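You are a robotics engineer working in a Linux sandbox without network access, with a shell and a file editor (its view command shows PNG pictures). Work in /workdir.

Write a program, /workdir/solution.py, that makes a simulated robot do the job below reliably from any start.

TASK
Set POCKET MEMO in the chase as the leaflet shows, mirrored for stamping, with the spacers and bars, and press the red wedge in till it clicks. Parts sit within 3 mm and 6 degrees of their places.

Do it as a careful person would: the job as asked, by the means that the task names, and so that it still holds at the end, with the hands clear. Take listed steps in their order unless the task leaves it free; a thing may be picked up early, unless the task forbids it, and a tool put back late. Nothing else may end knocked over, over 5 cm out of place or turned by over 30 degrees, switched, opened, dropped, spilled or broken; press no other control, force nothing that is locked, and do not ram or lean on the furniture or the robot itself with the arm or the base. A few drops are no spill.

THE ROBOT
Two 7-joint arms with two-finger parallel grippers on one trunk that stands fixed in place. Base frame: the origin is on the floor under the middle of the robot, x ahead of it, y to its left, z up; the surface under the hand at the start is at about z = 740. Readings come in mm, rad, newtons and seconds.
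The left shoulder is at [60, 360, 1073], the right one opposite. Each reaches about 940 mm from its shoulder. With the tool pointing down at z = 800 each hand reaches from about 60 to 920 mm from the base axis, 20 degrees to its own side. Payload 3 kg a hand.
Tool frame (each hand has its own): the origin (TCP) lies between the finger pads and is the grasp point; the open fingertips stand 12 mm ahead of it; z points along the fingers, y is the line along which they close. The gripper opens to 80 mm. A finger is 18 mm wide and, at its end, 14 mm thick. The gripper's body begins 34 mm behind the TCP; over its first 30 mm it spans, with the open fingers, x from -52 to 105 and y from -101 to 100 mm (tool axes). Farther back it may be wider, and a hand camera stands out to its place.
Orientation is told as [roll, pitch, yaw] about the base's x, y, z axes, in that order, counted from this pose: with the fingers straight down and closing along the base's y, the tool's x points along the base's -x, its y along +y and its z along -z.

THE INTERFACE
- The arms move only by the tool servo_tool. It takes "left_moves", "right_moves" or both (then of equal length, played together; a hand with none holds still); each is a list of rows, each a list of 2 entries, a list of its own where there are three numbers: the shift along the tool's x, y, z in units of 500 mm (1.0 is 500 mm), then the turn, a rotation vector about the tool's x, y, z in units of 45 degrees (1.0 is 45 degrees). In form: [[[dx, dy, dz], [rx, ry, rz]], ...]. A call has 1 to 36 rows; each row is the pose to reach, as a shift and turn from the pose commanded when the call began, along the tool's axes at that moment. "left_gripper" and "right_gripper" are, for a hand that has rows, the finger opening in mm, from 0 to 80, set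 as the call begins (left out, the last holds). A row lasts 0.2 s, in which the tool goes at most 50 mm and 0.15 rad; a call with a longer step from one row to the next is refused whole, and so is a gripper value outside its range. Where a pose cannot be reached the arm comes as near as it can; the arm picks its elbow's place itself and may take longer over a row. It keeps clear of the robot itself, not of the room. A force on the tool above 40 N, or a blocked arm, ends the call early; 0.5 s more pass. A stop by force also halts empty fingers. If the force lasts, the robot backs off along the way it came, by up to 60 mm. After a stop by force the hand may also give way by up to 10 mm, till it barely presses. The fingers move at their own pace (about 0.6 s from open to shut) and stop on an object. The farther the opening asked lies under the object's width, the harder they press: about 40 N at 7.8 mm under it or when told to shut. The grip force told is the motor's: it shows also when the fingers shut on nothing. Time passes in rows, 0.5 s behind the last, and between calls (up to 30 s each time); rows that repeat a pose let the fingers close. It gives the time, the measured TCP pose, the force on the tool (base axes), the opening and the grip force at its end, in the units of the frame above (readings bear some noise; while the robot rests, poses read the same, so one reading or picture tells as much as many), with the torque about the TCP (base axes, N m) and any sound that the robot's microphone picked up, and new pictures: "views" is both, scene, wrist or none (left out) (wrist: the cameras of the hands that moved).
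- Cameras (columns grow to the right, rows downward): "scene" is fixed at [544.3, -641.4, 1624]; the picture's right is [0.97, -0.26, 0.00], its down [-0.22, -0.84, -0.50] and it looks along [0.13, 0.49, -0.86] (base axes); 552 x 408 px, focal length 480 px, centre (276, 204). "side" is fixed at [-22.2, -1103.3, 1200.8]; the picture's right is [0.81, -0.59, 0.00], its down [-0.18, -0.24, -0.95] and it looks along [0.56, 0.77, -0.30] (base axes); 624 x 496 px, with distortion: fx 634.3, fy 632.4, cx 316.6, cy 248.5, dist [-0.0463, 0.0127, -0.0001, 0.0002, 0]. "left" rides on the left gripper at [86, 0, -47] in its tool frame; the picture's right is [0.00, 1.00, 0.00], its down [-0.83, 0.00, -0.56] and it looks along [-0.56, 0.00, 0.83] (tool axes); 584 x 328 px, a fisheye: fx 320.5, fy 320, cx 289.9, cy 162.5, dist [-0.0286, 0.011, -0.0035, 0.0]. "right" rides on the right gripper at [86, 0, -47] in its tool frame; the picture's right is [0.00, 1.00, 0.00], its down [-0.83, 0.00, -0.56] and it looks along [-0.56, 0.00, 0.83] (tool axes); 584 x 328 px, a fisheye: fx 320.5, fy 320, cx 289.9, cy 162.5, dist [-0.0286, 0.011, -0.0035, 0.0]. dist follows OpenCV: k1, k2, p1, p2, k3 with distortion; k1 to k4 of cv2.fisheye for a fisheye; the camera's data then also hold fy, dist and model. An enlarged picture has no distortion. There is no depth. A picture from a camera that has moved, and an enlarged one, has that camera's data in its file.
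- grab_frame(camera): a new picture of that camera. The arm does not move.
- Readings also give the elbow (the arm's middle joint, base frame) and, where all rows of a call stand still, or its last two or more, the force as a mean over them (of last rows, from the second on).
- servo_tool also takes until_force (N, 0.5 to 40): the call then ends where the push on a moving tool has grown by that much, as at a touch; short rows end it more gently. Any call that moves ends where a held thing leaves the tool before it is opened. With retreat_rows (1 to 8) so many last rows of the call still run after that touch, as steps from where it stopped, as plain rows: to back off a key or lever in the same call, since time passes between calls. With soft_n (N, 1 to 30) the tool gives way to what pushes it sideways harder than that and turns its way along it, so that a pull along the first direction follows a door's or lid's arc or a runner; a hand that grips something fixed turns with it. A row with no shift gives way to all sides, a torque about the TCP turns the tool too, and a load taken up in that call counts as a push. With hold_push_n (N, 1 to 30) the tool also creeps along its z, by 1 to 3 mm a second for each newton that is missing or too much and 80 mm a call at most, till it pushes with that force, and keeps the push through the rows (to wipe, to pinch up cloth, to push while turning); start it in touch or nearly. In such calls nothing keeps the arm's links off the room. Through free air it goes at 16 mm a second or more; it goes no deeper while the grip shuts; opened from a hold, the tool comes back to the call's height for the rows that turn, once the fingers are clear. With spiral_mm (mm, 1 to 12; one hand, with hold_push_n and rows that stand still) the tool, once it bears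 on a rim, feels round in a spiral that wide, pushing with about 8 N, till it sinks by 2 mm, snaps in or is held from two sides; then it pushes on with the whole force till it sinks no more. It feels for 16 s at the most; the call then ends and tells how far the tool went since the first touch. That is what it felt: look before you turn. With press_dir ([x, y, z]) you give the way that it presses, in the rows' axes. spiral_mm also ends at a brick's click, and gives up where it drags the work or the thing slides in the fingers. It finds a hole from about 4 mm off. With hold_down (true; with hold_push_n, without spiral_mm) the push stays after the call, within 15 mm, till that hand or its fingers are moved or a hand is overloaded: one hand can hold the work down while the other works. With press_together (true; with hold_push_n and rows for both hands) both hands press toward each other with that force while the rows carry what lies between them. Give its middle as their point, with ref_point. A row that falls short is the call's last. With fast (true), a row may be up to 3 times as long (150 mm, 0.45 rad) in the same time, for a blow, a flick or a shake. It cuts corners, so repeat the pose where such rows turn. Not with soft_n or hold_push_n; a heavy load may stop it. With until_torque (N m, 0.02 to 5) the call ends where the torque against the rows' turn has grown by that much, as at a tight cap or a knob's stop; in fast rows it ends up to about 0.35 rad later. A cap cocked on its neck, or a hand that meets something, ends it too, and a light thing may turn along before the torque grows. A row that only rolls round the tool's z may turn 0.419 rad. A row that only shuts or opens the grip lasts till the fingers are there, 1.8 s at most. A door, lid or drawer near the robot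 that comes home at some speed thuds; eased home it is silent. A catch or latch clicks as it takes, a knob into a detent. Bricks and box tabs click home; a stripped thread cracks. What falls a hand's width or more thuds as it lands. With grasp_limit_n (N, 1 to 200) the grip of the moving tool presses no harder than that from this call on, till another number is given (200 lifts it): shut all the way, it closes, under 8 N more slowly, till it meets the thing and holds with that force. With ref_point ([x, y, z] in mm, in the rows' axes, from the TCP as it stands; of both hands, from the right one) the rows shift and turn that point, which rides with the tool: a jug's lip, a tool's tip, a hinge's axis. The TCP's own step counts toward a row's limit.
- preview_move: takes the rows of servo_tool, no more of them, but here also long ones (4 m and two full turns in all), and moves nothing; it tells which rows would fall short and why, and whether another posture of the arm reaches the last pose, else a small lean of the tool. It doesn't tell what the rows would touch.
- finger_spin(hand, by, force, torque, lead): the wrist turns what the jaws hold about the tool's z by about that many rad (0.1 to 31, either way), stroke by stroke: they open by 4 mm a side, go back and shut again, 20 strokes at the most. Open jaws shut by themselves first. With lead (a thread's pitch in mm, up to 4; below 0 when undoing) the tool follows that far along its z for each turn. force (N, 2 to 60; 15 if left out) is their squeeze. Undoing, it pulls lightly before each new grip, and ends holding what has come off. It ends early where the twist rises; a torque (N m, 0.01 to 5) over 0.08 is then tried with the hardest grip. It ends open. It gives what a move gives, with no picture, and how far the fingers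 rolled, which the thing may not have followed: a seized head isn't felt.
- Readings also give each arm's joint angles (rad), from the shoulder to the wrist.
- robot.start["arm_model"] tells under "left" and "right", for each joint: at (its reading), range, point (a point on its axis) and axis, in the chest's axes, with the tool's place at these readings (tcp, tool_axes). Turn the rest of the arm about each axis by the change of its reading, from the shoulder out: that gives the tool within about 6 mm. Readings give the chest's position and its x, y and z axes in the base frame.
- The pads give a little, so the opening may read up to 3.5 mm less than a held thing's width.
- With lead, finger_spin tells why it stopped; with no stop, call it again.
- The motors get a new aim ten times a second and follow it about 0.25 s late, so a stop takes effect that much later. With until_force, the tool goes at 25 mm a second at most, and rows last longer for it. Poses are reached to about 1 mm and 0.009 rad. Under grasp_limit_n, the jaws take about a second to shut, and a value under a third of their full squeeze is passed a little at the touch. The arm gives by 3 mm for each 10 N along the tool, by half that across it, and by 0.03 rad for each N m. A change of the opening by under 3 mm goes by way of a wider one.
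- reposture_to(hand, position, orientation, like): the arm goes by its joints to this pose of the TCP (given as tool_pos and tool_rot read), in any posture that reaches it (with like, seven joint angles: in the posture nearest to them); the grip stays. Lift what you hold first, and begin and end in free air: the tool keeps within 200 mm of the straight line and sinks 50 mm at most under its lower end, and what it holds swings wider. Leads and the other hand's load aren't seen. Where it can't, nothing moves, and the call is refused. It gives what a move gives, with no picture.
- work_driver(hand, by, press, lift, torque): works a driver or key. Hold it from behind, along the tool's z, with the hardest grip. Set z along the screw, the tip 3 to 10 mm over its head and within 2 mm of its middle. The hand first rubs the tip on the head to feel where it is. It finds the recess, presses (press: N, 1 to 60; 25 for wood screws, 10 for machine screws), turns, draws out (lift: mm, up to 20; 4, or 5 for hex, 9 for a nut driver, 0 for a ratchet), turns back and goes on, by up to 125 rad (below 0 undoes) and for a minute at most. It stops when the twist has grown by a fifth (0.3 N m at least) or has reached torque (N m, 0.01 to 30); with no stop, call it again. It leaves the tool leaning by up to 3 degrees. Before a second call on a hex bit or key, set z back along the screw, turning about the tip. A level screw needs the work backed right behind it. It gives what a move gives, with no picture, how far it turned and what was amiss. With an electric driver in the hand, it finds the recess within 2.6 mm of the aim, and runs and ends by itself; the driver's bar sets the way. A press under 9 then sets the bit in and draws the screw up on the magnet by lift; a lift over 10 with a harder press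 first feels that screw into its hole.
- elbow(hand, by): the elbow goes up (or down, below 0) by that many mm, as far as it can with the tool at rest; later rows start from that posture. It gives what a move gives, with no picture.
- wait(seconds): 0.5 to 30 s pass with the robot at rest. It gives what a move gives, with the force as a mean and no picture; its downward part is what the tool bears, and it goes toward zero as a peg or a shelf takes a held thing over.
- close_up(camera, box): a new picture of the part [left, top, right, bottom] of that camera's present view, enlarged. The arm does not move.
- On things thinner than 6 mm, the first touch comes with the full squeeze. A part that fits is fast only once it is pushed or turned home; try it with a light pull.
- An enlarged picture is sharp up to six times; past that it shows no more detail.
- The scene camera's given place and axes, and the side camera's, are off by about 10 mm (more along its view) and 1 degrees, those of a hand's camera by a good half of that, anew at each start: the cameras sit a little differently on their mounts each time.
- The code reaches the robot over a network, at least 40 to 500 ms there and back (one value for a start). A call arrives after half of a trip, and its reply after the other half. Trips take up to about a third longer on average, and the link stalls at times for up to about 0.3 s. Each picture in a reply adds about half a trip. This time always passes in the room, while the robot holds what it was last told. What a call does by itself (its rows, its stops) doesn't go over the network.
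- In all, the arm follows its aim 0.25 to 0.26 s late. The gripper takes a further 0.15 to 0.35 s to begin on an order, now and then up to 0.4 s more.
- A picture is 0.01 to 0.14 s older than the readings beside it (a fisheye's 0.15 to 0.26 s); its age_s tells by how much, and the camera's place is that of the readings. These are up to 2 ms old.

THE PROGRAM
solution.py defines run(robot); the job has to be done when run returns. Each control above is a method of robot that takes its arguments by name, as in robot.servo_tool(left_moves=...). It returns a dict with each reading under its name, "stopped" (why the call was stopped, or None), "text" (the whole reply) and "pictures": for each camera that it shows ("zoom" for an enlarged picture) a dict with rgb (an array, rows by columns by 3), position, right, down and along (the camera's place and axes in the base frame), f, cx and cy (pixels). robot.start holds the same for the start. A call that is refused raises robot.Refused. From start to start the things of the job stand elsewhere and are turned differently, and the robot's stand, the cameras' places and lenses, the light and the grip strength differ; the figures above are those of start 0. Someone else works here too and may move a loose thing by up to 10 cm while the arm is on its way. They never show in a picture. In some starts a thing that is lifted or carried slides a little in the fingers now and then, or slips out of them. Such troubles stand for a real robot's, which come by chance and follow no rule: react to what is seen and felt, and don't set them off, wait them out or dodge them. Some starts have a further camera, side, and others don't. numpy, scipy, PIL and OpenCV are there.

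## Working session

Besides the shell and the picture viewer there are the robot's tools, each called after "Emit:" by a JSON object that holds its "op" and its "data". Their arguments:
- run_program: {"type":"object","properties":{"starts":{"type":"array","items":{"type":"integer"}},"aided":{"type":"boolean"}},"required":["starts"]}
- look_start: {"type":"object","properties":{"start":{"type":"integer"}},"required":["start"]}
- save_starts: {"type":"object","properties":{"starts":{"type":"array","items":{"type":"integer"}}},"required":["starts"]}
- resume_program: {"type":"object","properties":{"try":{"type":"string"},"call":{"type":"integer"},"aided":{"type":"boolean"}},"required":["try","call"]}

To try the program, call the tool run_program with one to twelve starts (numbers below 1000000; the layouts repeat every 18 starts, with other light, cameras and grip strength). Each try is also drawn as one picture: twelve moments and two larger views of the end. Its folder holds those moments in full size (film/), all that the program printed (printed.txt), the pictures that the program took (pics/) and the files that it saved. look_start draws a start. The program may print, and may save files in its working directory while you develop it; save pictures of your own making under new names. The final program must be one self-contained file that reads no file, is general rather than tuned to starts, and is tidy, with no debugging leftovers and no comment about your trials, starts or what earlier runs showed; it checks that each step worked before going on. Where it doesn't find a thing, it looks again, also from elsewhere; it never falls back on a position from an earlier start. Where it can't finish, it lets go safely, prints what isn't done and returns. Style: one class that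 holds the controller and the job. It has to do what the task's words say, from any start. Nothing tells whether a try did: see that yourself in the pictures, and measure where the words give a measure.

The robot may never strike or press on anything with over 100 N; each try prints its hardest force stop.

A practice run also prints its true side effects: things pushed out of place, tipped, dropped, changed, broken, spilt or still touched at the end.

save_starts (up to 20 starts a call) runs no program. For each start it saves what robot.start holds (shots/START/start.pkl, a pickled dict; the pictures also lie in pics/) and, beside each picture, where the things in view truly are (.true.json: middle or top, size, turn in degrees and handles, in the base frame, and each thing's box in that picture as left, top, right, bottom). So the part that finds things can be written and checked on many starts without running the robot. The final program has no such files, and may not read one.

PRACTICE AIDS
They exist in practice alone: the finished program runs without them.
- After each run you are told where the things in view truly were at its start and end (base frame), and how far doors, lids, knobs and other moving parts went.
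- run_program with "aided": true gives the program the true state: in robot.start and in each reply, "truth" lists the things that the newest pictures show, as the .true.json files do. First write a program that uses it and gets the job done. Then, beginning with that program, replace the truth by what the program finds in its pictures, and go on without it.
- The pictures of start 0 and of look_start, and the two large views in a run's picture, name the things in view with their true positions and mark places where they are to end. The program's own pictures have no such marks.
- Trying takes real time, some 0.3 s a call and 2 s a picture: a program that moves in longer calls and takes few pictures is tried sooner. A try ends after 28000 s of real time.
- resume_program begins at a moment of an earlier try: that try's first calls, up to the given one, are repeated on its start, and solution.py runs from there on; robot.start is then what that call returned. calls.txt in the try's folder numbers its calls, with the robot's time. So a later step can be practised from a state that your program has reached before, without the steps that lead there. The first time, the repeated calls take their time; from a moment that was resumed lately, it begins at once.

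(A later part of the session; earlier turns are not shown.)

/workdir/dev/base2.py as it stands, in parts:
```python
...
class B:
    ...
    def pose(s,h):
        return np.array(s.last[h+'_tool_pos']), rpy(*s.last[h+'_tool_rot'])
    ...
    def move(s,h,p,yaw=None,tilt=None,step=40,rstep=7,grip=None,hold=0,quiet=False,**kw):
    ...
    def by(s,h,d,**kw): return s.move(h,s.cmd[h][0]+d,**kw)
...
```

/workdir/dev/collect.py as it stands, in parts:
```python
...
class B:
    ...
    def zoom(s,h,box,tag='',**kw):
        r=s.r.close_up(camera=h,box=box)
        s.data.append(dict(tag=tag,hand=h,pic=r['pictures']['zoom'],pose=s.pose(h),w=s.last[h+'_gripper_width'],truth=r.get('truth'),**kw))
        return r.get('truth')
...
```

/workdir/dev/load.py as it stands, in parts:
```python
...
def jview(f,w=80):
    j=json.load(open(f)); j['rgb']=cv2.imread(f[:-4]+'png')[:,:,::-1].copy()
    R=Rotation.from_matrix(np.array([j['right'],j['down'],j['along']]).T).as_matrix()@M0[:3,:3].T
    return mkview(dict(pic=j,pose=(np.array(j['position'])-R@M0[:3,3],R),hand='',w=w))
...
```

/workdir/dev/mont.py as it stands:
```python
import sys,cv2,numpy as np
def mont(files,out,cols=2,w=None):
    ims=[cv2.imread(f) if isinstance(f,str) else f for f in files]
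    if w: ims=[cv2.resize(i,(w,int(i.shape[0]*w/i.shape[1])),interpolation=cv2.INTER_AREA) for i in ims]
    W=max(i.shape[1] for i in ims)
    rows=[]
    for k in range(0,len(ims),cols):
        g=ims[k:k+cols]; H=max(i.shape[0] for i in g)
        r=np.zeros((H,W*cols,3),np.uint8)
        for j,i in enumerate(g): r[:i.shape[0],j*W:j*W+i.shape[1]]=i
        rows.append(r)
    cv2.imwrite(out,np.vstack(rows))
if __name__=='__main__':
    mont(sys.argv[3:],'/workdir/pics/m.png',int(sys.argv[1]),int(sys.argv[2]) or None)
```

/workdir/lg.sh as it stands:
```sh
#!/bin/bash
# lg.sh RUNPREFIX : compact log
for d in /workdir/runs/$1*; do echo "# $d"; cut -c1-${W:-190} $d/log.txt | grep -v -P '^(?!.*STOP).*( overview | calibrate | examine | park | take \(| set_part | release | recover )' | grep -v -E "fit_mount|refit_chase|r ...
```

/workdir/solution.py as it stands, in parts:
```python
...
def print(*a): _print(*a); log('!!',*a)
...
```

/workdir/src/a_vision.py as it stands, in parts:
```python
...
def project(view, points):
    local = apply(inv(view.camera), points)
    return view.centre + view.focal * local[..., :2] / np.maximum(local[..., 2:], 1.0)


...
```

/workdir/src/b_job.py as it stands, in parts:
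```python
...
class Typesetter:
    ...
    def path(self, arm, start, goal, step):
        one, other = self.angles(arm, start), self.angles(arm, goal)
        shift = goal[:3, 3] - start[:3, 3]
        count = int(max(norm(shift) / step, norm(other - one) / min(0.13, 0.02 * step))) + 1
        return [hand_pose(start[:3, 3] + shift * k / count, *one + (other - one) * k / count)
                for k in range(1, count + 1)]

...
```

```bash
cd /workdir; ./lg.sh 014 | head -110
```

```text
# /workdir/runs/014_start20
=== BRING wide bar at call 209
   fit[217] take wide bar (548.5 393.2 745.6 y-25.2 p0.0 r0.0) d[ 0.9 -0.3 -0. ] share 0.89/38 true [548.0, 393.0] z[740.0, 754.0] y-25.0 t0
   fit[222] view_held wide bar (630.6 18.3 810.8 y-90.2 p-1.3 r0.2) d[ 0.1 -0.6  0.5] share 0.86/28 true [631.0, 20.0] z[804.0, 819.0] y-90.0 t0
[224] t413 l tilt_in (612.7 18.7 795.3 y-89.9 p-4.2 r0.0) e[-2.  -0.2  1.2] F[-0.2, -0.8, -0.3] w15.2 
[225] t415 l tilt_in (612.7 18.8 773.5 y-89.9 p-4.5 r0.0) e[-0.7  0.1 -0.4] F[0.2, -0.1, -0.3] w15.2 
[226] t417 l tilt_in (612.7 22.6 773.5 y-89.9 p-4.5 r0.0) e[-1.4 -1.   0.5] F[-0.3, -1.8, -0.3] w15.2 
[227] t419 l tilt_in (612.7 20.5 765.4 y-89.9 p1.1 r0.0) e[-0.4 -0.1 -0.2] F[0.4, -2.7, -1.0] w15.2 
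[230] t426 l set_wide_bar (591.3 19.8 810.2 y0.1 p0.0 r0.0) e[-0.8  1.6 -0.4] F[-0.3, -0.3, 0.1] w40.0 
[232] t429 l set_wide_bar (591.5 21.1 763.2 y0.1 p0.0 r0.0) e[-0.5 -0.7 -0.1] F[0.3, -0.1, 0.4] w40.0 
[233] t432 l set_wide_bar (613.0 21.1 763.2 y0.1 p0.0 r0.0) e[-0.4 -0.4  0.6] F[0.0, 0.6, 0.7] w40.0 
[234] t434 l set_wide_bar (613.0 21.1 763.2 y0.1 p0.0 r0.0) e[-1.1  0.4  0.3] F[0.1, -0.2, 0.7] w40.0 
   fit[237] check_slot wide bar (632.7 21.4 754.6 y-90.3 p-0.0 r0.0) d[-0.2  0.8 -0. ] share 0.98/46 true [633.0, 21.0] z[748.0, 762.0] y-90.0 t0
   SLOT wide bar (-0.8 -0.2 -0.0 y-0.3 p-0.0 r0.0)
=== BRING spacer at call 237
   fit[245] take spacer (771.1 -146.9 748.6 y-144.2 p0.2 r-0.1) d[-0.3 -0.4 -0. ] share 0.78/32 true [771.0, -147.0] z[740.0, 757.0] y-144.0 t0
   fit[250] view_held spacer (614.7 -22.7 802.3 y-89.9 p1.2 r-0.1) d[-0.1  1.5 -0.8] share 0.95/22 true [615.0, -24.0] z[794.0, 812.0] y-90.0 t0
[252] t463 r set_sort (610.5 -21.2 798.5 y90.1 p1.4 r-0.1) e[ 0.7 -0.7  0.3] F[0.3, 0.2, -0.1] w20.6 
[253] t466 r set_sort (610.5 -21.2 775.2 y90.1 p1.4 r-0.1) e[-0.1  1.4 -0.3] F[0.8, 0.3, -0.7] w20.6 
[254] t469 r set_sort (613.6 -24.7 775.2 y90.1 p1.4 r-0.1) e[ 0.4  0.8 -0.8] F[0.0, 0.0, 0.2] w20.6 
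   fit[259] check_slot spacer (614.7 -23.4 756.2 y-90.0 p-0.0 r-0.0) d[-1.6  0.6  0. ] share 1.00/18 true [615.0, -23.0] z[748.0, 765.0] y-90.0 t0
   SLOT spacer (-0.6 -1.6 0.0 y-1.0 p-0.0 r-0.0)
=== BRING M at call 259
[274] t503 l set_sort (612.5 -3.5 802.0 y-88.6 p0.3 r0.2) e[-0.6 -0.2  0.4] F[0.2, -0.1, -1.5] w21.3 
[275] t505 l set_sort (612.5 -3.5 776.3 y-88.6 p0.3 r0.2) e[-0.5  1.4  0.7] F[-1.2, 0.7, -0.3] w21.3 
[276] t508 l set_sort (615.7 -6.9 776.3 y-88.6 p0.3 r0.2) e[-0.5  0.6  1.1] F[0.3, 0.3, -0.8] w21.3 
   SLOT M False
!! Trying again: the M does not sit in its place.
=== BRING M at call 282
[296] t533 l set_sort (616.1 -3.8 802.1 y-88.0 p0.3 r0.1) e[-0.6  1.4 -0.8] F[0.9, -0.2, -1.0] w21.6 
[297] t536 l set_sort (616.1 -3.8 776.4 y-88.0 p0.3 r0.1) e[1.1 0.1 1.1] F[0.5, -0.2, -1.0] w21.6 
[298] t539 l set_sort (619.3 -7.2 776.4 y-88.0 p0.3 r0.1) e[ 0.6 -0.9  1.3] F[-1.5, 0.1, -2.0] w21.6 
   SLOT M False
!! Trying again: the M does not sit in its place.
=== BRING M at call 304
!! Trying again: the M cannot be gripped where it lies.
=== BRING M at call 310
!! Trying again: the M cannot be gripped where it lies.
=== BRING M at call 316
[330] t581 l set_sort (619.6 -5.0 804.0 y-87.4 p0.3 r0.2) e[ 1.2  0.1 -0. ] F[-0.9, 0.4, -0.3] w21.0 
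[331] t584 l set_sort (619.6 -5.0 778.3 y-87.4 p0.3 r0.2) e[0.9 0.3 2.2] F[0.2, -0.1, -1.6] w21.0 
[332] t586 l set_sort (622.9 -8.3 778.3 y-87.4 p0.3 r0.2) e[ 0.7 -0.9  1.2] F[-0.8, 0.3, -1.6] w21.0 
   SLOT M (-1.0 -1.7 -0.1 y-0.3 p0.0 r0.0)
=== BRING E at call 337
[348] t610 l put_down (522.1 -0.9 810.2 y-121.7 p-0.1 r0.3) e[7.9 7.5 0.8] F[-0.8, 0.2, -0.2] w0.0 STOP stopped in row 10 (left hand): the held thing left the tool; the commanded pose is now
!! Trying again: the left hand was stopped on its way.
=== BRING E at call 349
STOCK N:0.90@705,215 M:0.90@589,198 F:0.87@594,-120 O:0.86@401,-190 wedge:0.80@710,-400 spacer:0.72@712,77 narrow bar:0.62@840,-210 spacer:0.54@1079,476 narrow bar:0.51@942,-700
FIX ['(651.3 -173.7 740.2 y-1.0 p0.0 r0.0)', '(649.1 216.4 740.2 y-1.0 p0.0 r0.0)'] (813.8 122.6 740.2 y-98.5 p0.0 r0.0)
STOCK N:0.89@704,215 M:0.89@589,198 O:0.87@401,-190 F:0.86@595,-120 spacer:0.69@712,77 wedge:0.67@710,-401 narrow bar:0.59@841,-208 spacer:0.51@1028,489 spacer:0.43@1077,469
FIX ['(651.3 -173.7 740.2 y-1.0 p0.0 r0.0)', '(649.1 216.4 740.2 y-1.0 p0.0 r0.0)'] (813.8 122.6 740.2 y-98.5 p0.0 r0.0)
!! Not done, as the E is nowhere to be seen. Not set: E, M, O, spacer, narrow bar, wedge. The wedge is not locked.
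```

```bash
cd /workdir && sed -n '/\[251\]/,/\[259\]/p;/\[272\]/,/\[282\]/p;/\[298\]/,/\[310\]/p;/\[332\]/,/\[349\]/p' runs/014_start20/log.txt | cut -c1-180
```

```text
   fit[251] refit_chase chase (620.5 20.6 747.7 y-90.0 p0.0 r0.0) d[0.1 0.1 0. ] share 0.78/65 true [628.0, 20.0] z[740.0, 759.0] y-90.0 t0
   fit[251] refit_chase chase (620.5 20.6 747.7 y-90.0 p0.0 r0.0) d[0.1 0.1 0. ] share 0.82/65 true [628.0, 20.0] z[740.0, 759.0] y-90.0 t0
[252] t463 r set_sort (610.5 -21.2 798.5 y90.1 p1.4 r-0.1) e[ 0.7 -0.7  0.3] F[0.3, 0.2, -0.1] w20.6 
[253] t466 r set_sort (610.5 -21.2 775.2 y90.1 p1.4 r-0.1) e[-0.1  1.4 -0.3] F[0.8, 0.3, -0.7] w20.6 
[254] t469 r set_sort (613.6 -24.7 775.2 y90.1 p1.4 r-0.1) e[ 0.4  0.8 -0.8] F[0.0, 0.0, 0.2] w20.6 
[255] t470 r release (613.6 -24.7 775.2 y90.1 p1.4 r-0.1) e[ 0.4  0.8 -0.8] F[0.0, 0.0, 0.0] w24.7 
[256] t472 r release (613.6 -24.7 789.2 y90.1 p1.4 r-0.1) e[-1.   1.  -0.4] F[-1.1, 0.0, -0.4] w24.7 
[257] t474 r set_part (620.4 50.3 851.1 y90.1 p14.0 r0.0) e[ 0.1 -0.2  0.7] F[0.8, 0.2, -0.6] w80.2 
   fit[258] refit_chase chase (622.1 19.9 747.7 y-89.0 p-0.0 r-0.0) d[ 1.7 -0.7  0. ] share 0.95/75 true [629.0, 20.0] z[740.0, 759.0] y-89.0 t0
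   fit[258] refit_chase chase (622.1 19.9 747.7 y-89.0 p-0.0 r-0.0) d[ 1.7 -0.7  0. ] share 0.95/75 true [629.0, 20.0] z[740.0, 759.0] y-89.0 t0
   fit[259] check_slot spacer (614.7 -23.4 756.2 y-90.0 p-0.0 r-0.0) d[-1.6  0.6  0. ] share 1.00/18 true [615.0, -23.0] z[748.0, 765.0] y-90.0 t0
   fit[272] view_held M (616.0 -10.8 802.1 y-89.6 p-0.2 r-0.3) d[ 0.3 -0.4  0.3] share 0.83/60 true [616.0, -10.0] z[792.0, 815.0] y-90.0 t0
   fit[273] refit_chase chase (622.3 19.9 747.7 y-88.6 p0.0 r-0.0) d[ 0.2  0.  -0. ] share 0.68/53 true [629.0, 20.0] z[740.0, 759.0] y-89.0 t0
   fit[273] refit_chase chase (622.3 19.9 747.7 y-88.6 p0.0 r-0.0) d[ 0.2  0.  -0. ] share 0.68/53 true [629.0, 20.0] z[740.0, 759.0] y-89.0 t0
[274] t503 l set_sort (612.5 -3.5 802.0 y-88.6 p0.3 r0.2) e[-0.6 -0.2  0.4] F[0.2, -0.1, -1.5] w21.3 
[275] t505 l set_sort (612.5 -3.5 776.3 y-88.6 p0.3 r0.2) e[-0.5  1.4  0.7] F[-1.2, 0.7, -0.3] w21.3 
[276] t508 l set_sort (615.7 -6.9 776.3 y-88.6 p0.3 r0.2) e[-0.5  0.6  1.1] F[0.3, 0.3, -0.8] w21.3 
[277] t510 l release (615.7 -6.9 776.3 y-88.6 p0.3 r0.2) e[-0.5  0.5  1.1] F[0.8, 0.4, 0.5] w24.5 
[278] t512 l release (615.7 -6.9 790.3 y-88.6 p0.3 r0.2) e[-0.1  0.   1.8] F[0.3, 0.8, 0.4] w24.5 
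[279] t513 l set_part (623.0 -9.7 851.1 y-88.6 p14.0 r0.0) e[-1.9  0.3  0.6] F[-0.6, -0.6, -0.1] w79.3 
   fit[280] refit_chase chase (625.3 19.3 747.7 y-87.8 p0.0 r-0.0) d[ 3.  -0.6 -0. ] share 0.75/72 true [632.0, 20.0] z[740.0, 759.0] y-88.0 t0
   fit[280] refit_chase chase (625.3 19.3 747.7 y-87.9 p0.0 r-0.0) d[ 3.  -0.7 -0. ] share 0.63/73 true [632.0, 20.0] z[740.0, 759.0] y-88.0 t0
   fit[281] check_slot M (618.0 -6.2 758.6 y-89.3 p0.0 r0.0) d[-1.8  2.2 -0. ] share 0.52/65 true [616.0, -7.0] z[748.0, 771.0] y-89.0 t0
   SLOT M False
!! Trying again: the M does not sit in its place.
[282] t515 l recover (622.4 -9.6 851.3 y-88.6 p14.0 r0.0) e[-1.3  0.1  0.5] F[0.0, 0.8, -0.6] w79.3 
[298] t539 l set_sort (619.3 -7.2 776.4 y-88.0 p0.3 r0.1) e[ 0.6 -0.9  1.3] F[-1.5, 0.1, -2.0] w21.6 
[299] t541 l release (619.3 -7.2 776.4 y-88.0 p0.3 r0.1) e[0.3 0.3 1.1] F[1.0, 0.8, 0.7] w24.3 
[300] t542 l release (619.3 -7.2 790.4 y-88.0 p0.3 r0.1) e[0.4 0.2 2.4] F[0.0, -0.1, -1.1] w24.3 
[301] t544 l set_part (626.7 -10.6 851.1 y-88.0 p14.0 r0.0) e[-0.8 -0.3  0.1] F[0.2, -0.6, -1.1] w79.6 
   fit[302] refit_chase chase (628.6 18.5 747.7 y-87.3 p0.0 r-0.0) d[ 2.9 -0.5 -0. ] share 0.59/71 true [636.0, 19.0] z[740.0, 759.0] y-87.0 t0
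   fit[302] refit_chase chase (628.7 18.3 747.7 y-87.0 p0.0 r-0.0) d[ 3.  -0.7 -0. ] share 0.70/77 true [636.0, 19.0] z[740.0, 759.0] y-87.0 t0
   fit[303] check_slot M (620.2 -8.8 758.6 y-88.5 p0.0 r0.0) d[-3.5  0.7 -0.1] share 0.80/65 true [620.0, -9.0] z[748.0, 771.0] y-89.0 t0
   SLOT M False
!! Trying again: the M does not sit in its place.
[304] t545 l recover (626.5 -10.7 851.1 y-88.0 p14.0 r0.0) e[-0.6 -0.2  0.1] F[-0.6, -0.2, 0.1] w79.6 
=== BRING M at call 304
[305] t547 l examine (622.0 -62.4 876.9 y-88.0 p28.0 r0.0) e[1.2 1.  2.3] F[0.5, -0.1, 0.2] w79.6 
[308] t552 l examine (552.1 -64.8 876.9 y-88.0 p28.0 r0.0) e[-1.   2.3  1.6] F[0.1, 0.5, 0.0] w79.6 
   fit[309] recognise M (620.1 -8.5 757.8 y-88.5 p0.1 r-0.1) d[ 0.3 -0.2 -0.8] share 0.85/115 true [620.0, -9.0] z[748.0, 771.0] y-89.0 t0
!! Trying again: the M cannot be gripped where it lies.
[310] t553 l recover (551.8 -64.1 877.3 y-88.0 p28.0 r-0.0) e[-0.7  1.6  1.2] F[-0.3, 0.4, -0.5] w79.6 
[332] t586 l set_sort (622.9 -8.3 778.3 y-87.4 p0.3 r0.2) e[ 0.7 -0.9  1.2] F[-0.8, 0.3, -1.6] w21.0 
[333] t588 l release (622.9 -8.3 778.3 y-87.4 p0.3 r0.2) e[ 0.8 -0.2  2.1] F[0.3, -0.5, 0.2] w25.2 
[334] t589 l release (622.9 -8.3 792.3 y-87.4 p0.3 r0.2) e[ 1.2 -0.7  2.5] F[0.5, -0.4, -0.1] w25.2 
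[335] t591 l set_part (630.2 -11.2 851.1 y-87.4 p14.0 r0.0) e[ 0.3 -0.2  1.7] F[0.4, 0.0, -0.6] w79.6 
   fit[336] refit_chase chase (631.0 17.8 747.7 y-86.2 p0.0 r-0.0) d[ 2.1 -0.7 -0. ] share 0.79/71 true [638.0, 18.0] z[740.0, 759.0] y-86.0 t0
   fit[336] refit_chase chase (631.0 17.8 747.7 y-86.2 p0.0 r-0.0) d[ 2.1 -0.7 -0. ] share 0.80/71 true [638.0, 18.0] z[740.0, 759.0] y-86.0 t0
   fit[337] check_slot M (624.7 -9.3 758.6 y-86.5 p0.0 r0.0) d[-1.7  0.9 -0.1] share 0.82/65 true [625.0, -9.0] z[748.0, 771.0] y-87.0 t0
   SLOT M (-1.0 -1.7 -0.1 y-0.3 p0.0 r0.0)
=== BRING E at call 337
[338] t593 l examine (624.7 49.4 869.4 y-87.4 p28.0 r-0.0) e[1.5 1.3 2.3] F[-0.3, 0.5, -0.3] w79.6 
[341] t598 l examine (694.6 52.6 869.4 y-87.4 p28.0 r-0.0) e[-1.2  1.4  1.7] F[0.1, -0.6, 0.2] w79.6 
   fit[342] recognise E (623.1 103.5 750.4 y88.4 p0.0 r0.2) d[ 0.1 -0.2 -0.8] share 0.75/102 true [623.0, 103.0] z[740.0, 763.0] y89.0 t0
[343] t601 l take (623.1 103.5 810.2 y-91.6 p0.0 r0.0) e[2.8 0.2 1.4] F[-0.1, -0.2, -0.1] w35.6 
   fit[344] take E (623.1 103.1 750.4 y88.7 p0.1 r0.1) d[ 0.  -0.4 -0. ] share 0.85/61 true [623.0, 103.0] z[740.0, 763.0] y89.0 t0
[345] t603 l take (623.1 103.1 775.4 y-91.3 p-0.0 r0.0) e[-0.9 -0.7 -0.8] F[0.4, 0.0, -0.5] w35.6 
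[346] t605 l take (623.1 103.1 759.4 y-91.3 p-0.0 r0.0) e[ 1.2 -0.2  0.6] F[0.4, -0.4, 0.3] w35.6 
[347] t607 l take (623.1 103.1 759.4 y-91.3 p-0.0 r0.0) e[ 1.3 -0.2  0.8] F[0.1, -0.8, 0.9] w21.0 
[348] t610 l put_down (522.1 -0.9 810.2 y-121.7 p-0.1 r0.3) e[7.9 7.5 0.8] F[-0.8, 0.2, -0.2] w0.0 STOP stopped in row 10 (left hand): the held thing left the tool; the commanded p
!! Trying again: the left hand was stopped on its way.
[349] t610 l recover (530.0 6.6 811.0 y-119.6 p-0.3 r0.5) e[0.3 0.4 0. ] F[-1.0, 0.7, -0.2] w0.0 
```

```bash
cd /workdir && ls runs/014_start20/pics | tail -62 | head -30 | tr '\n' ' '; ls runs/014_start20/film; python3 - <<'E'
import sys; sys.path.insert(0,'dev')
from load import *
F=sorted(glob.glob('runs/014_start20/pics/*zoom.json'))[-30:]
V=[jview(f) for f in F]; p=np.array([610,20,765.])
V=sorted(V,key=lambda v:norm(project(v,p)-292))[:3]
mont([cv2.resize(cv2.getRectSubPix(v.rgb[:,:,::-1].copy(),(200,200),tuple(project(v,p))),(450,450),interpolation=cv2.INTER_CUBIC) for v in V],'pics/m.png',3)
E
```

```text
394_zoom.json 394_zoom.png 397_zoom.json 397_zoom.png 399_zoom.json 399_zoom.png 401_zoom.json 401_zoom.png 403_zoom.json 403_zoom.png 405_zoom.json 405_zoom.png 408_zoom.json 408_zoom.png 410_zoom.json 410_zoom.png 412_zoom.json 412_zoom.png 414_zoom.json 414_zoom.png 417_zoom.json 417_zoom.png 419_zoom.json 419_zoom.png 421_zoom.json 421_zoom.png 423_zoom.json 423_zoom.png 425_zoom.json 425_zoom.png 00_386s.png
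01_411s.png
02_434s.png
03_458s.png
04_483s.png
05_510s.png
06_568s.png
07_601s.png
08_634s.png
09_691s.png
10_728s.png
11_763s.png
```

View /workdir/pics/m.png

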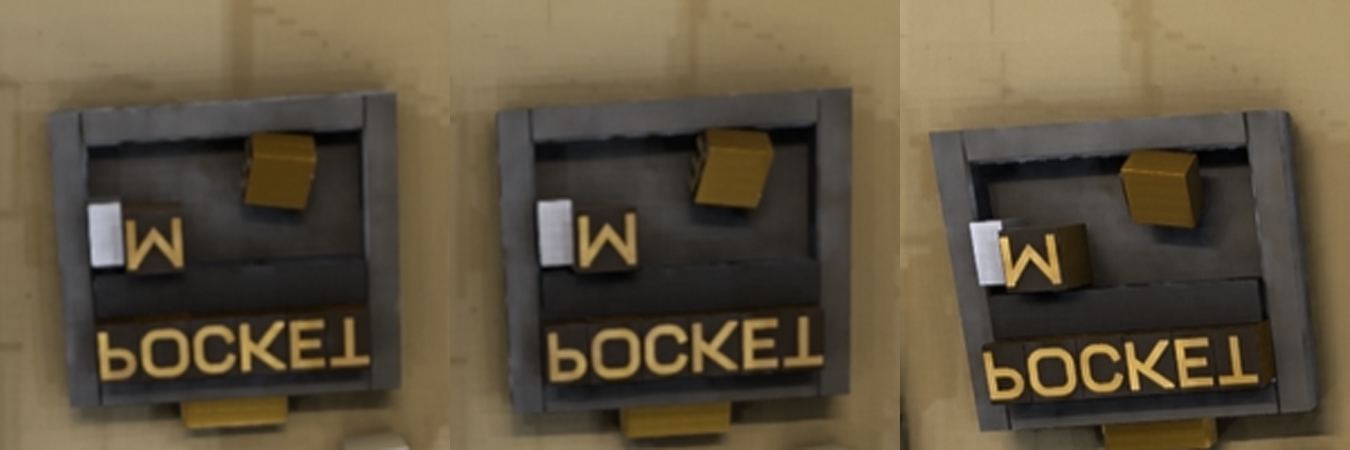

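```bash
cd /workdir && sed -n '208,212p;274,277p' runs/014_start20/calls.txt; cat dev/base2.py > solution.py && cat >> solution.py <<'E'
def run(robot):
    b=B(robot); h='left'
    def T():
        r=robot.close_up(camera=h,box=[200,148,380,328])
        print('   ',[(t['name'][-8:],t['centre'][:2]) for t in r['truth'] if 'chase' in t['name'] or 'letter m' in t['name']])
    T()
    for k in range(3):
        b.by(h,[1.5,0,0],step=.5,hold=4); T()
    b.by(h,[-1.4,0,0],step=.5,hold=3,quiet=True)
    for g in (19,22.6,26):
        b.by(h,[0,0,0],grip=g,hold=5); T()
E
```

```text
208 386.0 s close_up
209 386.1 s close_up
210 390.4 s servo_tool
211 393.3 s servo_tool
212 393.4 s close_up
274 502.7 s servo_tool
275 505.4 s servo_tool
276 508.5 s servo_tool
277 510.1 s servo_tool
```

Emit:
{"op": "resume_program", "data": {"try": "014_start20", "call": 275, "aided": true}}

```text
start 20: the program ran to its end; ended at 519 s after 14 calls; force stops 0; side effects: none; picture: runs/015_start20/film.png
truly, at the start (base frame, mm): letter p type middle [578.0, -374.0, 752.0], turned 1.0 degrees; letter o type middle [401.0, -190.0, 752.0], turned -48.0 degrees; letter c type middle [539.0, 314.0, 752.0], turned -42.0 degrees; letter k type middle [521.0, 28.0, 752.0], turned 9.0 degrees; letter e type middle [589.0, 336.0, 752.0], turned 54.0 degrees; letter t type middle [459.0, -244.0, 752.0], turned 85.0 degrees; blank spacer middle [771.0, -147.0, 748.0], turned -144.0 degrees; letter m type middle [634.0, 260.0, 756.0], turned -140.0 degrees; letter e type middle [623.0, 103.0, 752.0], turned 89.0 degrees; letter m type middle [590.0, 198.0, 756.0], turned -171.0 degrees; letter o type middle [626.0, -364.0, 752.0], turned -171.0 degrees; blank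 spacer middle [713.0, 77.0, 748.0], turned 10.0 degrees; wide bar middle [548.0, 393.0, 747.0], turned -25.0 degrees; narrow bar middle [842.0, -208.0, 747.0], turned -131.0 degrees; locking wedge middle [711.0, -401.0, 748.0], turned 79.0 degrees; type galley middle [650.0, 215.0, 744.0], turned -90.0 degrees
truly, at the end (base frame, mm): letter p type middle [657.0, -22.0, 760.0], turned -88.0 degrees; letter o type middle [401.0, -190.0, 752.0], turned -48.0 degrees; letter c type middle [657.0, 13.0, 760.0], turned -88.0 degrees; letter k type middle [656.0, 30.0, 760.0], turned -89.0 degrees; letter e type middle [656.0, 46.0, 760.0], turned -89.0 degrees; letter t type middle [655.0, 61.0, 760.0], turned -89.0 degrees; blank spacer middle [617.0, -24.0, 756.0], turned -89.0 degrees; letter m type middle [615.0, -4.0, 760.0], turned -89.0 degrees; letter e type middle [623.0, 103.0, 752.0], turned 89.0 degrees; letter m type middle [590.0, 198.0, 756.0], turned -171.0 degrees; letter o type middle [657.0, -5.0, 760.0], turned 91.0 degrees; blank spacer middle [713.0, 77.0, 748.0], turned 10.0 degrees; wide bar middle [637.0, 20.0, 755.0], turned -88.0 degrees; narrow bar middle [842.0, -208.0, 747.0], turned -131.0 degrees; locking wedge middle [711.0, -401.0, 748.0], turned 79.0 degrees; type chase middle [632.0, 20.0, 749.0], turned -88.0 degrees
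    [('r m type', [612.0, -2.0]), ('r m type', [590.0, 198.0]), ('pe chase', [629.0, 20.0])]
mv l [613.4  -2.2 776.9] err [ 0.2 -1.3  0.8] [-1.  5.  0.] F [-0.4, 0.1, -1.5] w 21.5 41.2 t 507.7 
    [('r m type', [613.0, -4.0]), ('r m type', [590.0, 198.0]), ('pe chase', [629.0, 20.0])]
mv l [614.9  -2.2 776.9] err [-0.6 -0.6  1.4] [-1.  5.  0.] F [0.4, 0.4, -1.0] w 21.5 40.4 t 509.7 
    [('r m type', [614.0, -3.0]), ('r m type', [590.0, 198.0]), ('pe chase', [629.0, 20.0])]
mv l [616.4  -2.2 776.9] err [-0.2 -1.3  1.5] [-2.  7.  2.] F [-2.3, 0.8, -1.1] w 21.5 40.9 t 511.8 
    [('r m type', [616.0, -4.0]), ('r m type', [590.0, 198.0]), ('pe chase', [629.0, 20.0])]
mv l [615.   -2.2 776.9] err [-0.2 -1.   0.6] [-2.  5.  0.] F [0.2, 0.5, -1.5] w 21.8 18.5 t 515.5 
    [('r m type', [615.0, -3.0]), ('r m type', [590.0, 198.0]), ('pe chase', [629.0, 20.0])]
mv l [615.   -2.2 776.9] err [-0.4 -0.8  0.8] [-2.  5.  9.] F [0.2, -0.2, 0.7] w 22.6 0.2 t 517.3 
    [('r m type', [615.0, -4.0]), ('r m type', [590.0, 198.0]), ('pe chase', [632.0, 20.0])]
mv l [615.   -2.2 776.9] err [-0.4 -0.8  0.8] [-2.  5.  0.] F [0.8, 0.0, -0.2] w 25.7 0.1 t 519.2 
    [('r m type', [615.0, -4.0]), ('r m type', [590.0, 198.0]), ('pe chase', [632.0, 20.0])]
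```

```bash
cd /workdir && cat dev/base2.py > solution.py && cat >> solution.py <<'E'
def run(robot):
    b=B(robot); h='left'
    def T():
        r=robot.close_up(camera=h,box=[200,148,380,328])
        return [t['centre'][0] for t in r['truth'] if 'chase' in t['name']][0]
    c=T(); b.by(h,[3,0,0],step=.5,hold=4,quiet=True)
    for seq,lim in (((25.3,),200),((19,25.2),200),((26,),200),((24.6,),200),((0,25.3),10),((0,24.7),20),((0,23),20)):
        b.by(h,[0,0,0],grip=0,hold=5,quiet=True,grasp_limit_n=200); W=[b.last['left_gripper_width']]
        for g in seq:
            b.by(h,[0,0,0],grip=g,hold=5,quiet=True,grasp_limit_n=lim); W.append(b.last['left_gripper_width'])
        c1=T(); print(seq,lim,W,'chase moved',c1-c,'gap',round(c-7+20.5-b.pose(h)[0][0]-25.5,1))
        b.by(h,[0,0,0],grip=0,hold=5,quiet=True,grasp_limit_n=200); b.by(h,[c1-c,0,0],step=.5,hold=3,quiet=True); c=c1
E
```

```text
(no output)
```

Emit:
{"op": "resume_program", "data": {"try": "014_start20", "call": 275, "aided": true}}

```text
start 20: the program ran to its end; ended at 572 s after 41 calls; force stops 0; side effects: ts low1 is still touched; picture: runs/016_start20/film.png
truly, at the start (base frame, mm): letter p type middle [578.0, -374.0, 752.0], turned 1.0 degrees; letter o type middle [401.0, -190.0, 752.0], turned -48.0 degrees; letter c type middle [539.0, 314.0, 752.0], turned -42.0 degrees; letter k type middle [521.0, 28.0, 752.0], turned 9.0 degrees; letter e type middle [589.0, 336.0, 752.0], turned 54.0 degrees; letter t type middle [459.0, -244.0, 752.0], turned 85.0 degrees; blank spacer middle [771.0, -147.0, 748.0], turned -144.0 degrees; letter m type middle [634.0, 260.0, 756.0], turned -140.0 degrees; letter e type middle [623.0, 103.0, 752.0], turned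 89.0 degrees; letter m type middle [590.0, 198.0, 756.0], turned -171.0 degrees; letter o type middle [626.0, -364.0, 752.0], turned -171.0 degrees; blank spacer middle [713.0, 77.0, 748.0], turned 10.0 degrees; wide bar middle [548.0, 393.0, 747.0], turned -25.0 degrees; narrow bar middle [842.0, -208.0, 747.0], turned -131.0 degrees; locking wedge middle [711.0, -401.0, 748.0], turned 79.0 degrees; type galley middle [650.0, 215.0, 744.0], turned -90.0 degrees
truly, at the end (base frame, mm): letter p type middle [672.0, -22.0, 760.0], turned -86.0 degrees; letter o type middle [401.0, -190.0, 752.0], turned -48.0 degrees; letter c type middle [670.0, 12.0, 760.0], turned -86.0 degrees; letter k type middle [667.0, 29.0, 760.0], turned -85.0 degrees; letter e type middle [666.0, 45.0, 760.0], turned -86.0 degrees; letter t type middle [665.0, 60.0, 760.0], turned -86.0 degrees; blank spacer middle [629.0, -26.0, 756.0], turned -87.0 degrees; letter m type middle [631.0, -5.0, 760.0], turned -89.0 degrees; letter e type middle [623.0, 103.0, 752.0], turned 89.0 degrees; letter m type middle [590.0, 198.0, 756.0], turned -171.0 degrees; letter o type middle [671.0, -6.0, 760.0], turned 94.0 degrees; blank spacer middle [713.0, 77.0, 748.0], turned 10.0 degrees; wide bar middle [649.0, 19.0, 755.0], turned -85.0 degrees; narrow bar middle [842.0, -208.0, 747.0], turned -131.0 degrees; locking wedge middle [711.0, -401.0, 748.0], turned 79.0 degrees; type chase middle [645.0, 18.0, 749.0], turned -86.0 degrees
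(25.3,) 200 [21.5, 25.4] chase moved 2.0 gap 2.8
(19, 25.2) 200 [21.3, 21.7, 24.9] chase moved 2.0 gap 2.2
(26,) 200 [20.9, 26.2] chase moved 2.0 gap 2.6
(24.6,) 200 [20.8, 25.3] chase moved 2.0 gap 2.4
(0, 25.3) 10 [20.7, 21.6, 26.2] chase moved 3.0 gap 2.2
(0, 24.7) 20 [21.1, 21.2, 25.0] chase moved 3.0 gap 1.6
(0, 23) 20 [21.2, 21.5, 23.1] chase moved 2.0 gap 2.6
```

```bash
cd /workdir && cat dev/base2.py > solution.py && cat >> solution.py <<'E'
def run(robot):
    b=B(robot); h='left'
    def T():
        r=robot.close_up(camera=h,box=[200,148,380,328])
        return [t['centre'][0] for t in r['truth'] if 'chase' in t['name']][0]
    c=T(); b.by(h,[3,0,-1],step=.5,hold=4,quiet=True)
    for seq,lim,hold,kw in (((25.3,),1,5,{}),((0,25.3),2,5,{}),((0,25.3),4,5,{}),((14,17.3,20.6,24),200,5,{}),((25.3,),200,0,{}),((25.3,),200,5,dict(soft_n=1)),((22.3,),200,5,{}),((28,),200,5,{}),((31,),200,5,{})):
        b.by(h,[0,0,0],grip=0,hold=5,quiet=True,grasp_limit_n=200); W=[b.last['left_gripper_width']]
        for g in seq:
            t=b.last['time']; b.by(h,[0,0,0],grip=g,hold=hold,quiet=True,grasp_limit_n=lim,**kw); W.append((b.last['left_gripper_width'],round(b.last['time']-t,1)))
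        c1=T(); print(seq,lim,W,'moved',c1-c,'gap',round(c-7+20.5-b.pose(h)[0][0]-25.5,1))
        b.by(h,[0,0,0],grip=0,hold=5,quiet=True,grasp_limit_n=200); b.by(h,[c1-c,0,0],step=.5,hold=3,quiet=True); c=c1
E
```

```text
(no output)
```

Emit:
{"op": "resume_program", "data": {"try": "014_start20", "call": 275, "aided": true}}

```text
start 20: the program ran to its end; ended at 586 s after 52 calls; force stops 0; side effects: ts low1 is still touched; picture: runs/017_start20/film.png
truly, at the start (base frame, mm): letter p type middle [578.0, -374.0, 752.0], turned 1.0 degrees; letter o type middle [401.0, -190.0, 752.0], turned -48.0 degrees; letter c type middle [539.0, 314.0, 752.0], turned -42.0 degrees; letter k type middle [521.0, 28.0, 752.0], turned 9.0 degrees; letter e type middle [589.0, 336.0, 752.0], turned 54.0 degrees; letter t type middle [459.0, -244.0, 752.0], turned 85.0 degrees; blank spacer middle [771.0, -147.0, 748.0], turned -144.0 degrees; letter m type middle [634.0, 260.0, 756.0], turned -140.0 degrees; letter e type middle [623.0, 103.0, 752.0], turned 89.0 degrees; letter m type middle [590.0, 198.0, 756.0], turned -171.0 degrees; letter o type middle [626.0, -364.0, 752.0], turned -171.0 degrees; blank spacer middle [713.0, 77.0, 748.0], turned 10.0 degrees; wide bar middle [548.0, 393.0, 747.0], turned -25.0 degrees; narrow bar middle [842.0, -208.0, 747.0], turned -131.0 degrees; locking wedge middle [711.0, -401.0, 748.0], turned 79.0 degrees; type galley middle [650.0, 215.0, 744.0], turned -90.0 degrees
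truly, at the end (base frame, mm): letter p type middle [663.0, -22.0, 760.0], turned -87.0 degrees; letter o type middle [401.0, -190.0, 752.0], turned -48.0 degrees; letter c type middle [662.0, 12.0, 760.0], turned -87.0 degrees; letter k type middle [660.0, 29.0, 760.0], turned -87.0 degrees; letter e type middle [660.0, 45.0, 760.0], turned -87.0 degrees; letter t type middle [659.0, 60.0, 760.0], turned -88.0 degrees; blank spacer middle [623.0, -25.0, 756.0], turned -88.0 degrees; letter m type middle [623.0, -5.0, 760.0], turned -89.0 degrees; letter e type middle [623.0, 103.0, 752.0], turned 89.0 degrees; letter m type middle [590.0, 198.0, 756.0], turned -171.0 degrees; letter o type middle [663.0, -5.0, 760.0], turned 93.0 degrees; blank spacer middle [713.0, 77.0, 748.0], turned 10.0 degrees; wide bar middle [642.0, 19.0, 755.0], turned -87.0 degrees; narrow bar middle [842.0, -208.0, 747.0], turned -131.0 degrees; locking wedge middle [711.0, -401.0, 748.0], turned 79.0 degrees; type chase middle [637.0, 19.0, 749.0], turned -87.0 degrees
(25.3,) 1 [21.5, (24.4, 2.3)] moved 2.0 gap 1.7
(0, 25.3) 2 [20.9, (21.9, 1.8), (24.7, 1.7)] moved 0.0 gap 2.5
(0, 25.3) 4 [21.5, (22.1, 1.8), (25.0, 1.7)] moved 0.0 gap 2.5
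(14, 17.3, 20.6, 24) 200 [21.3, (21.3, 1.7), (21.3, 1.8), (22.0, 1.8), (23.9, 1.7)] moved 2.0 gap 2.0
(25.3,) 200 [21.2, (25.2, 1.2)] moved 0.0 gap 1.8
(25.3,) 200 [20.9, (25.0, 2.4)] moved 2.0 gap 1.8
(22.3,) 200 [21.0, (22.1, 1.8)] moved 0.0 gap 2.5
(28,) 200 [21.1, (27.7, 2.1)] moved 2.0 gap 2.5
(31,) 200 [21.0, (30.6, 2.2)] moved 0.0 gap 3.0
```

```bash
cd /workdir && cat dev/base2.py > solution.py && cat >> solution.py <<'E'
def run(robot):
    b=B(robot); h='left'
    def T():
        r=robot.close_up(camera=h,box=[200,148,380,328])
        return [t['centre'][:2]+[t['yaw']] for t in r['truth'] if 'letter e' in t['name'] and t['centre'][1]>85][0]
    b.by(h,[0,0,30],quiet=True); b.move(h,[578,103,805],-90,quiet=True,hold=2); b.move(h,[578,103,768],step=5,quiet=True,hold=2)
    c=T()
    for seq,lim,hold in [((25.3,),200,5),((25.3,),200,0),((0,25.3),3,0),((31,),200,5),((22.5,),200,0),((0,25.3),3,5)]*4:
        b.by(h,[0,0,0],grip=0,hold=5,quiet=True,grasp_limit_n=200); b.move(h,[c[0]-37,c[1],768],step=1,hold=3,quiet=True); W=[b.last['left_gripper_width']]
        for g in seq:
            t=b.last['time']; b.by(h,[0,0,0],grip=g,hold=hold,quiet=True,grasp_limit_n=lim); W.append((b.last['left_gripper_width'],round(b.last['time']-t,1)))
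        c=T(); print(seq,lim,hold,W[-1],'out',round(c[0]-36.5-b.pose(h)[0][0],1),c[2])
        if c[0]>770: break
E
```

```text
(no output)
```

Emit:
{"op": "resume_program", "data": {"try": "014_start20", "call": 275, "aided": true}}

```text
start 20: the program ran to its end; ended at 674 s after 108 calls; force stops 0; side effects: none; picture: runs/018_start20/film.png
truly, at the start (base frame, mm): letter p type middle [578.0, -374.0, 752.0], turned 1.0 degrees; letter o type middle [401.0, -190.0, 752.0], turned -48.0 degrees; letter c type middle [539.0, 314.0, 752.0], turned -42.0 degrees; letter k type middle [521.0, 28.0, 752.0], turned 9.0 degrees; letter e type middle [589.0, 336.0, 752.0], turned 54.0 degrees; letter t type middle [459.0, -244.0, 752.0], turned 85.0 degrees; blank spacer middle [771.0, -147.0, 748.0], turned -144.0 degrees; letter m type middle [634.0, 260.0, 756.0], turned -140.0 degrees; letter e type middle [623.0, 103.0, 752.0], turned 89.0 degrees; letter m type middle [590.0, 198.0, 756.0], turned -171.0 degrees; letter o type middle [626.0, -364.0, 752.0], turned -171.0 degrees; blank spacer middle [713.0, 77.0, 748.0], turned 10.0 degrees; wide bar middle [548.0, 393.0, 747.0], turned -25.0 degrees; narrow bar middle [842.0, -208.0, 747.0], turned -131.0 degrees; locking wedge middle [711.0, -401.0, 748.0], turned 79.0 degrees; type galley middle [650.0, 215.0, 744.0], turned -90.0 degrees
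truly, at the end (base frame, mm): letter p type middle [655.0, -22.0, 760.0], turned -89.0 degrees; letter o type middle [401.0, -190.0, 752.0], turned -48.0 degrees; letter c type middle [654.0, 13.0, 760.0], turned -89.0 degrees; letter k type middle [654.0, 30.0, 760.0], turned -89.0 degrees; letter e type middle [653.0, 46.0, 760.0], turned -89.0 degrees; letter t type middle [653.0, 61.0, 760.0], turned -89.0 degrees; blank spacer middle [615.0, -23.0, 756.0], turned -90.0 degrees; letter m type middle [713.0, 103.0, 752.0], turned -90.0 degrees; letter e type middle [759.0, 104.0, 752.0], turned 90.0 degrees; letter m type middle [590.0, 198.0, 756.0], turned -171.0 degrees; letter o type middle [654.0, -5.0, 760.0], turned 91.0 degrees; blank spacer middle [713.0, 77.0, 748.0], turned 10.0 degrees; wide bar middle [634.0, 20.0, 755.0], turned -89.0 degrees; narrow bar middle [842.0, -208.0, 747.0], turned -131.0 degrees; locking wedge middle [711.0, -401.0, 748.0], turned 79.0 degrees; type chase middle [629.0, 20.0, 749.0], turned -89.0 degrees
(25.3,) 200 5 (25.5, 1.8) out 7.8 90.0
(25.3,) 200 0 (25.2, 1.3) out 7.9 90.0
(0, 25.3) 3 0 (24.3, 1.4) out 8.4 90.0
(31,) 200 5 (31.2, 2.1) out 7.6 90.0
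(22.5,) 200 0 (22.7, 1.5) out 8.6 90.0
(0, 25.3) 3 5 (31.7, 2.3) out 9.1 90.0
(25.3,) 200 5 (25.4, 1.8) out 4.7 90.0
(25.3,) 200 0 (25.1, 1.3) out 1.7 90.0
(0, 25.3) 3 0 (28.6, 1.4) out 7.7 90.0
(31,) 200 5 (31.5, 2.1) out 9.0 90.0
(22.5,) 200 0 (22.0, 1.4) out 7.6 90.0
(0, 25.3) 3 5 (25.3, 2.3) out 8.4 90.0
(25.3,) 200 5 (25.3, 1.9) out 8.0 90.0
(25.3,) 200 0 (25.0, 1.1) out 8.5 90.0
(0, 25.3) 3 0 (25.5, 1.3) out 7.3 90.0
(31,) 200 5 (31.3, 2.4) out 5.6 90.0
(22.5,) 200 0 (23.0, 1.4) out 9.6 90.0
(0, 25.3) 3 5 (23.7, 2.3) out 7.8 90.0
(25.3,) 200 5 (25.2, 2.1) out 2.0 90.0
(25.3,) 200 0 (24.9, 1.2) out 2.1 90.0
(0, 25.3) 3 0 (25.7, 1.3) out 3.8 90.0
(31,) 200 5 (31.5, 2.2) out 7.2 90.0
(22.5,) 200 0 (22.8, 1.5) out 6.6 90.0
(0, 25.3) 3 5 (24.7, 2.3) out 9.8 90.0
```

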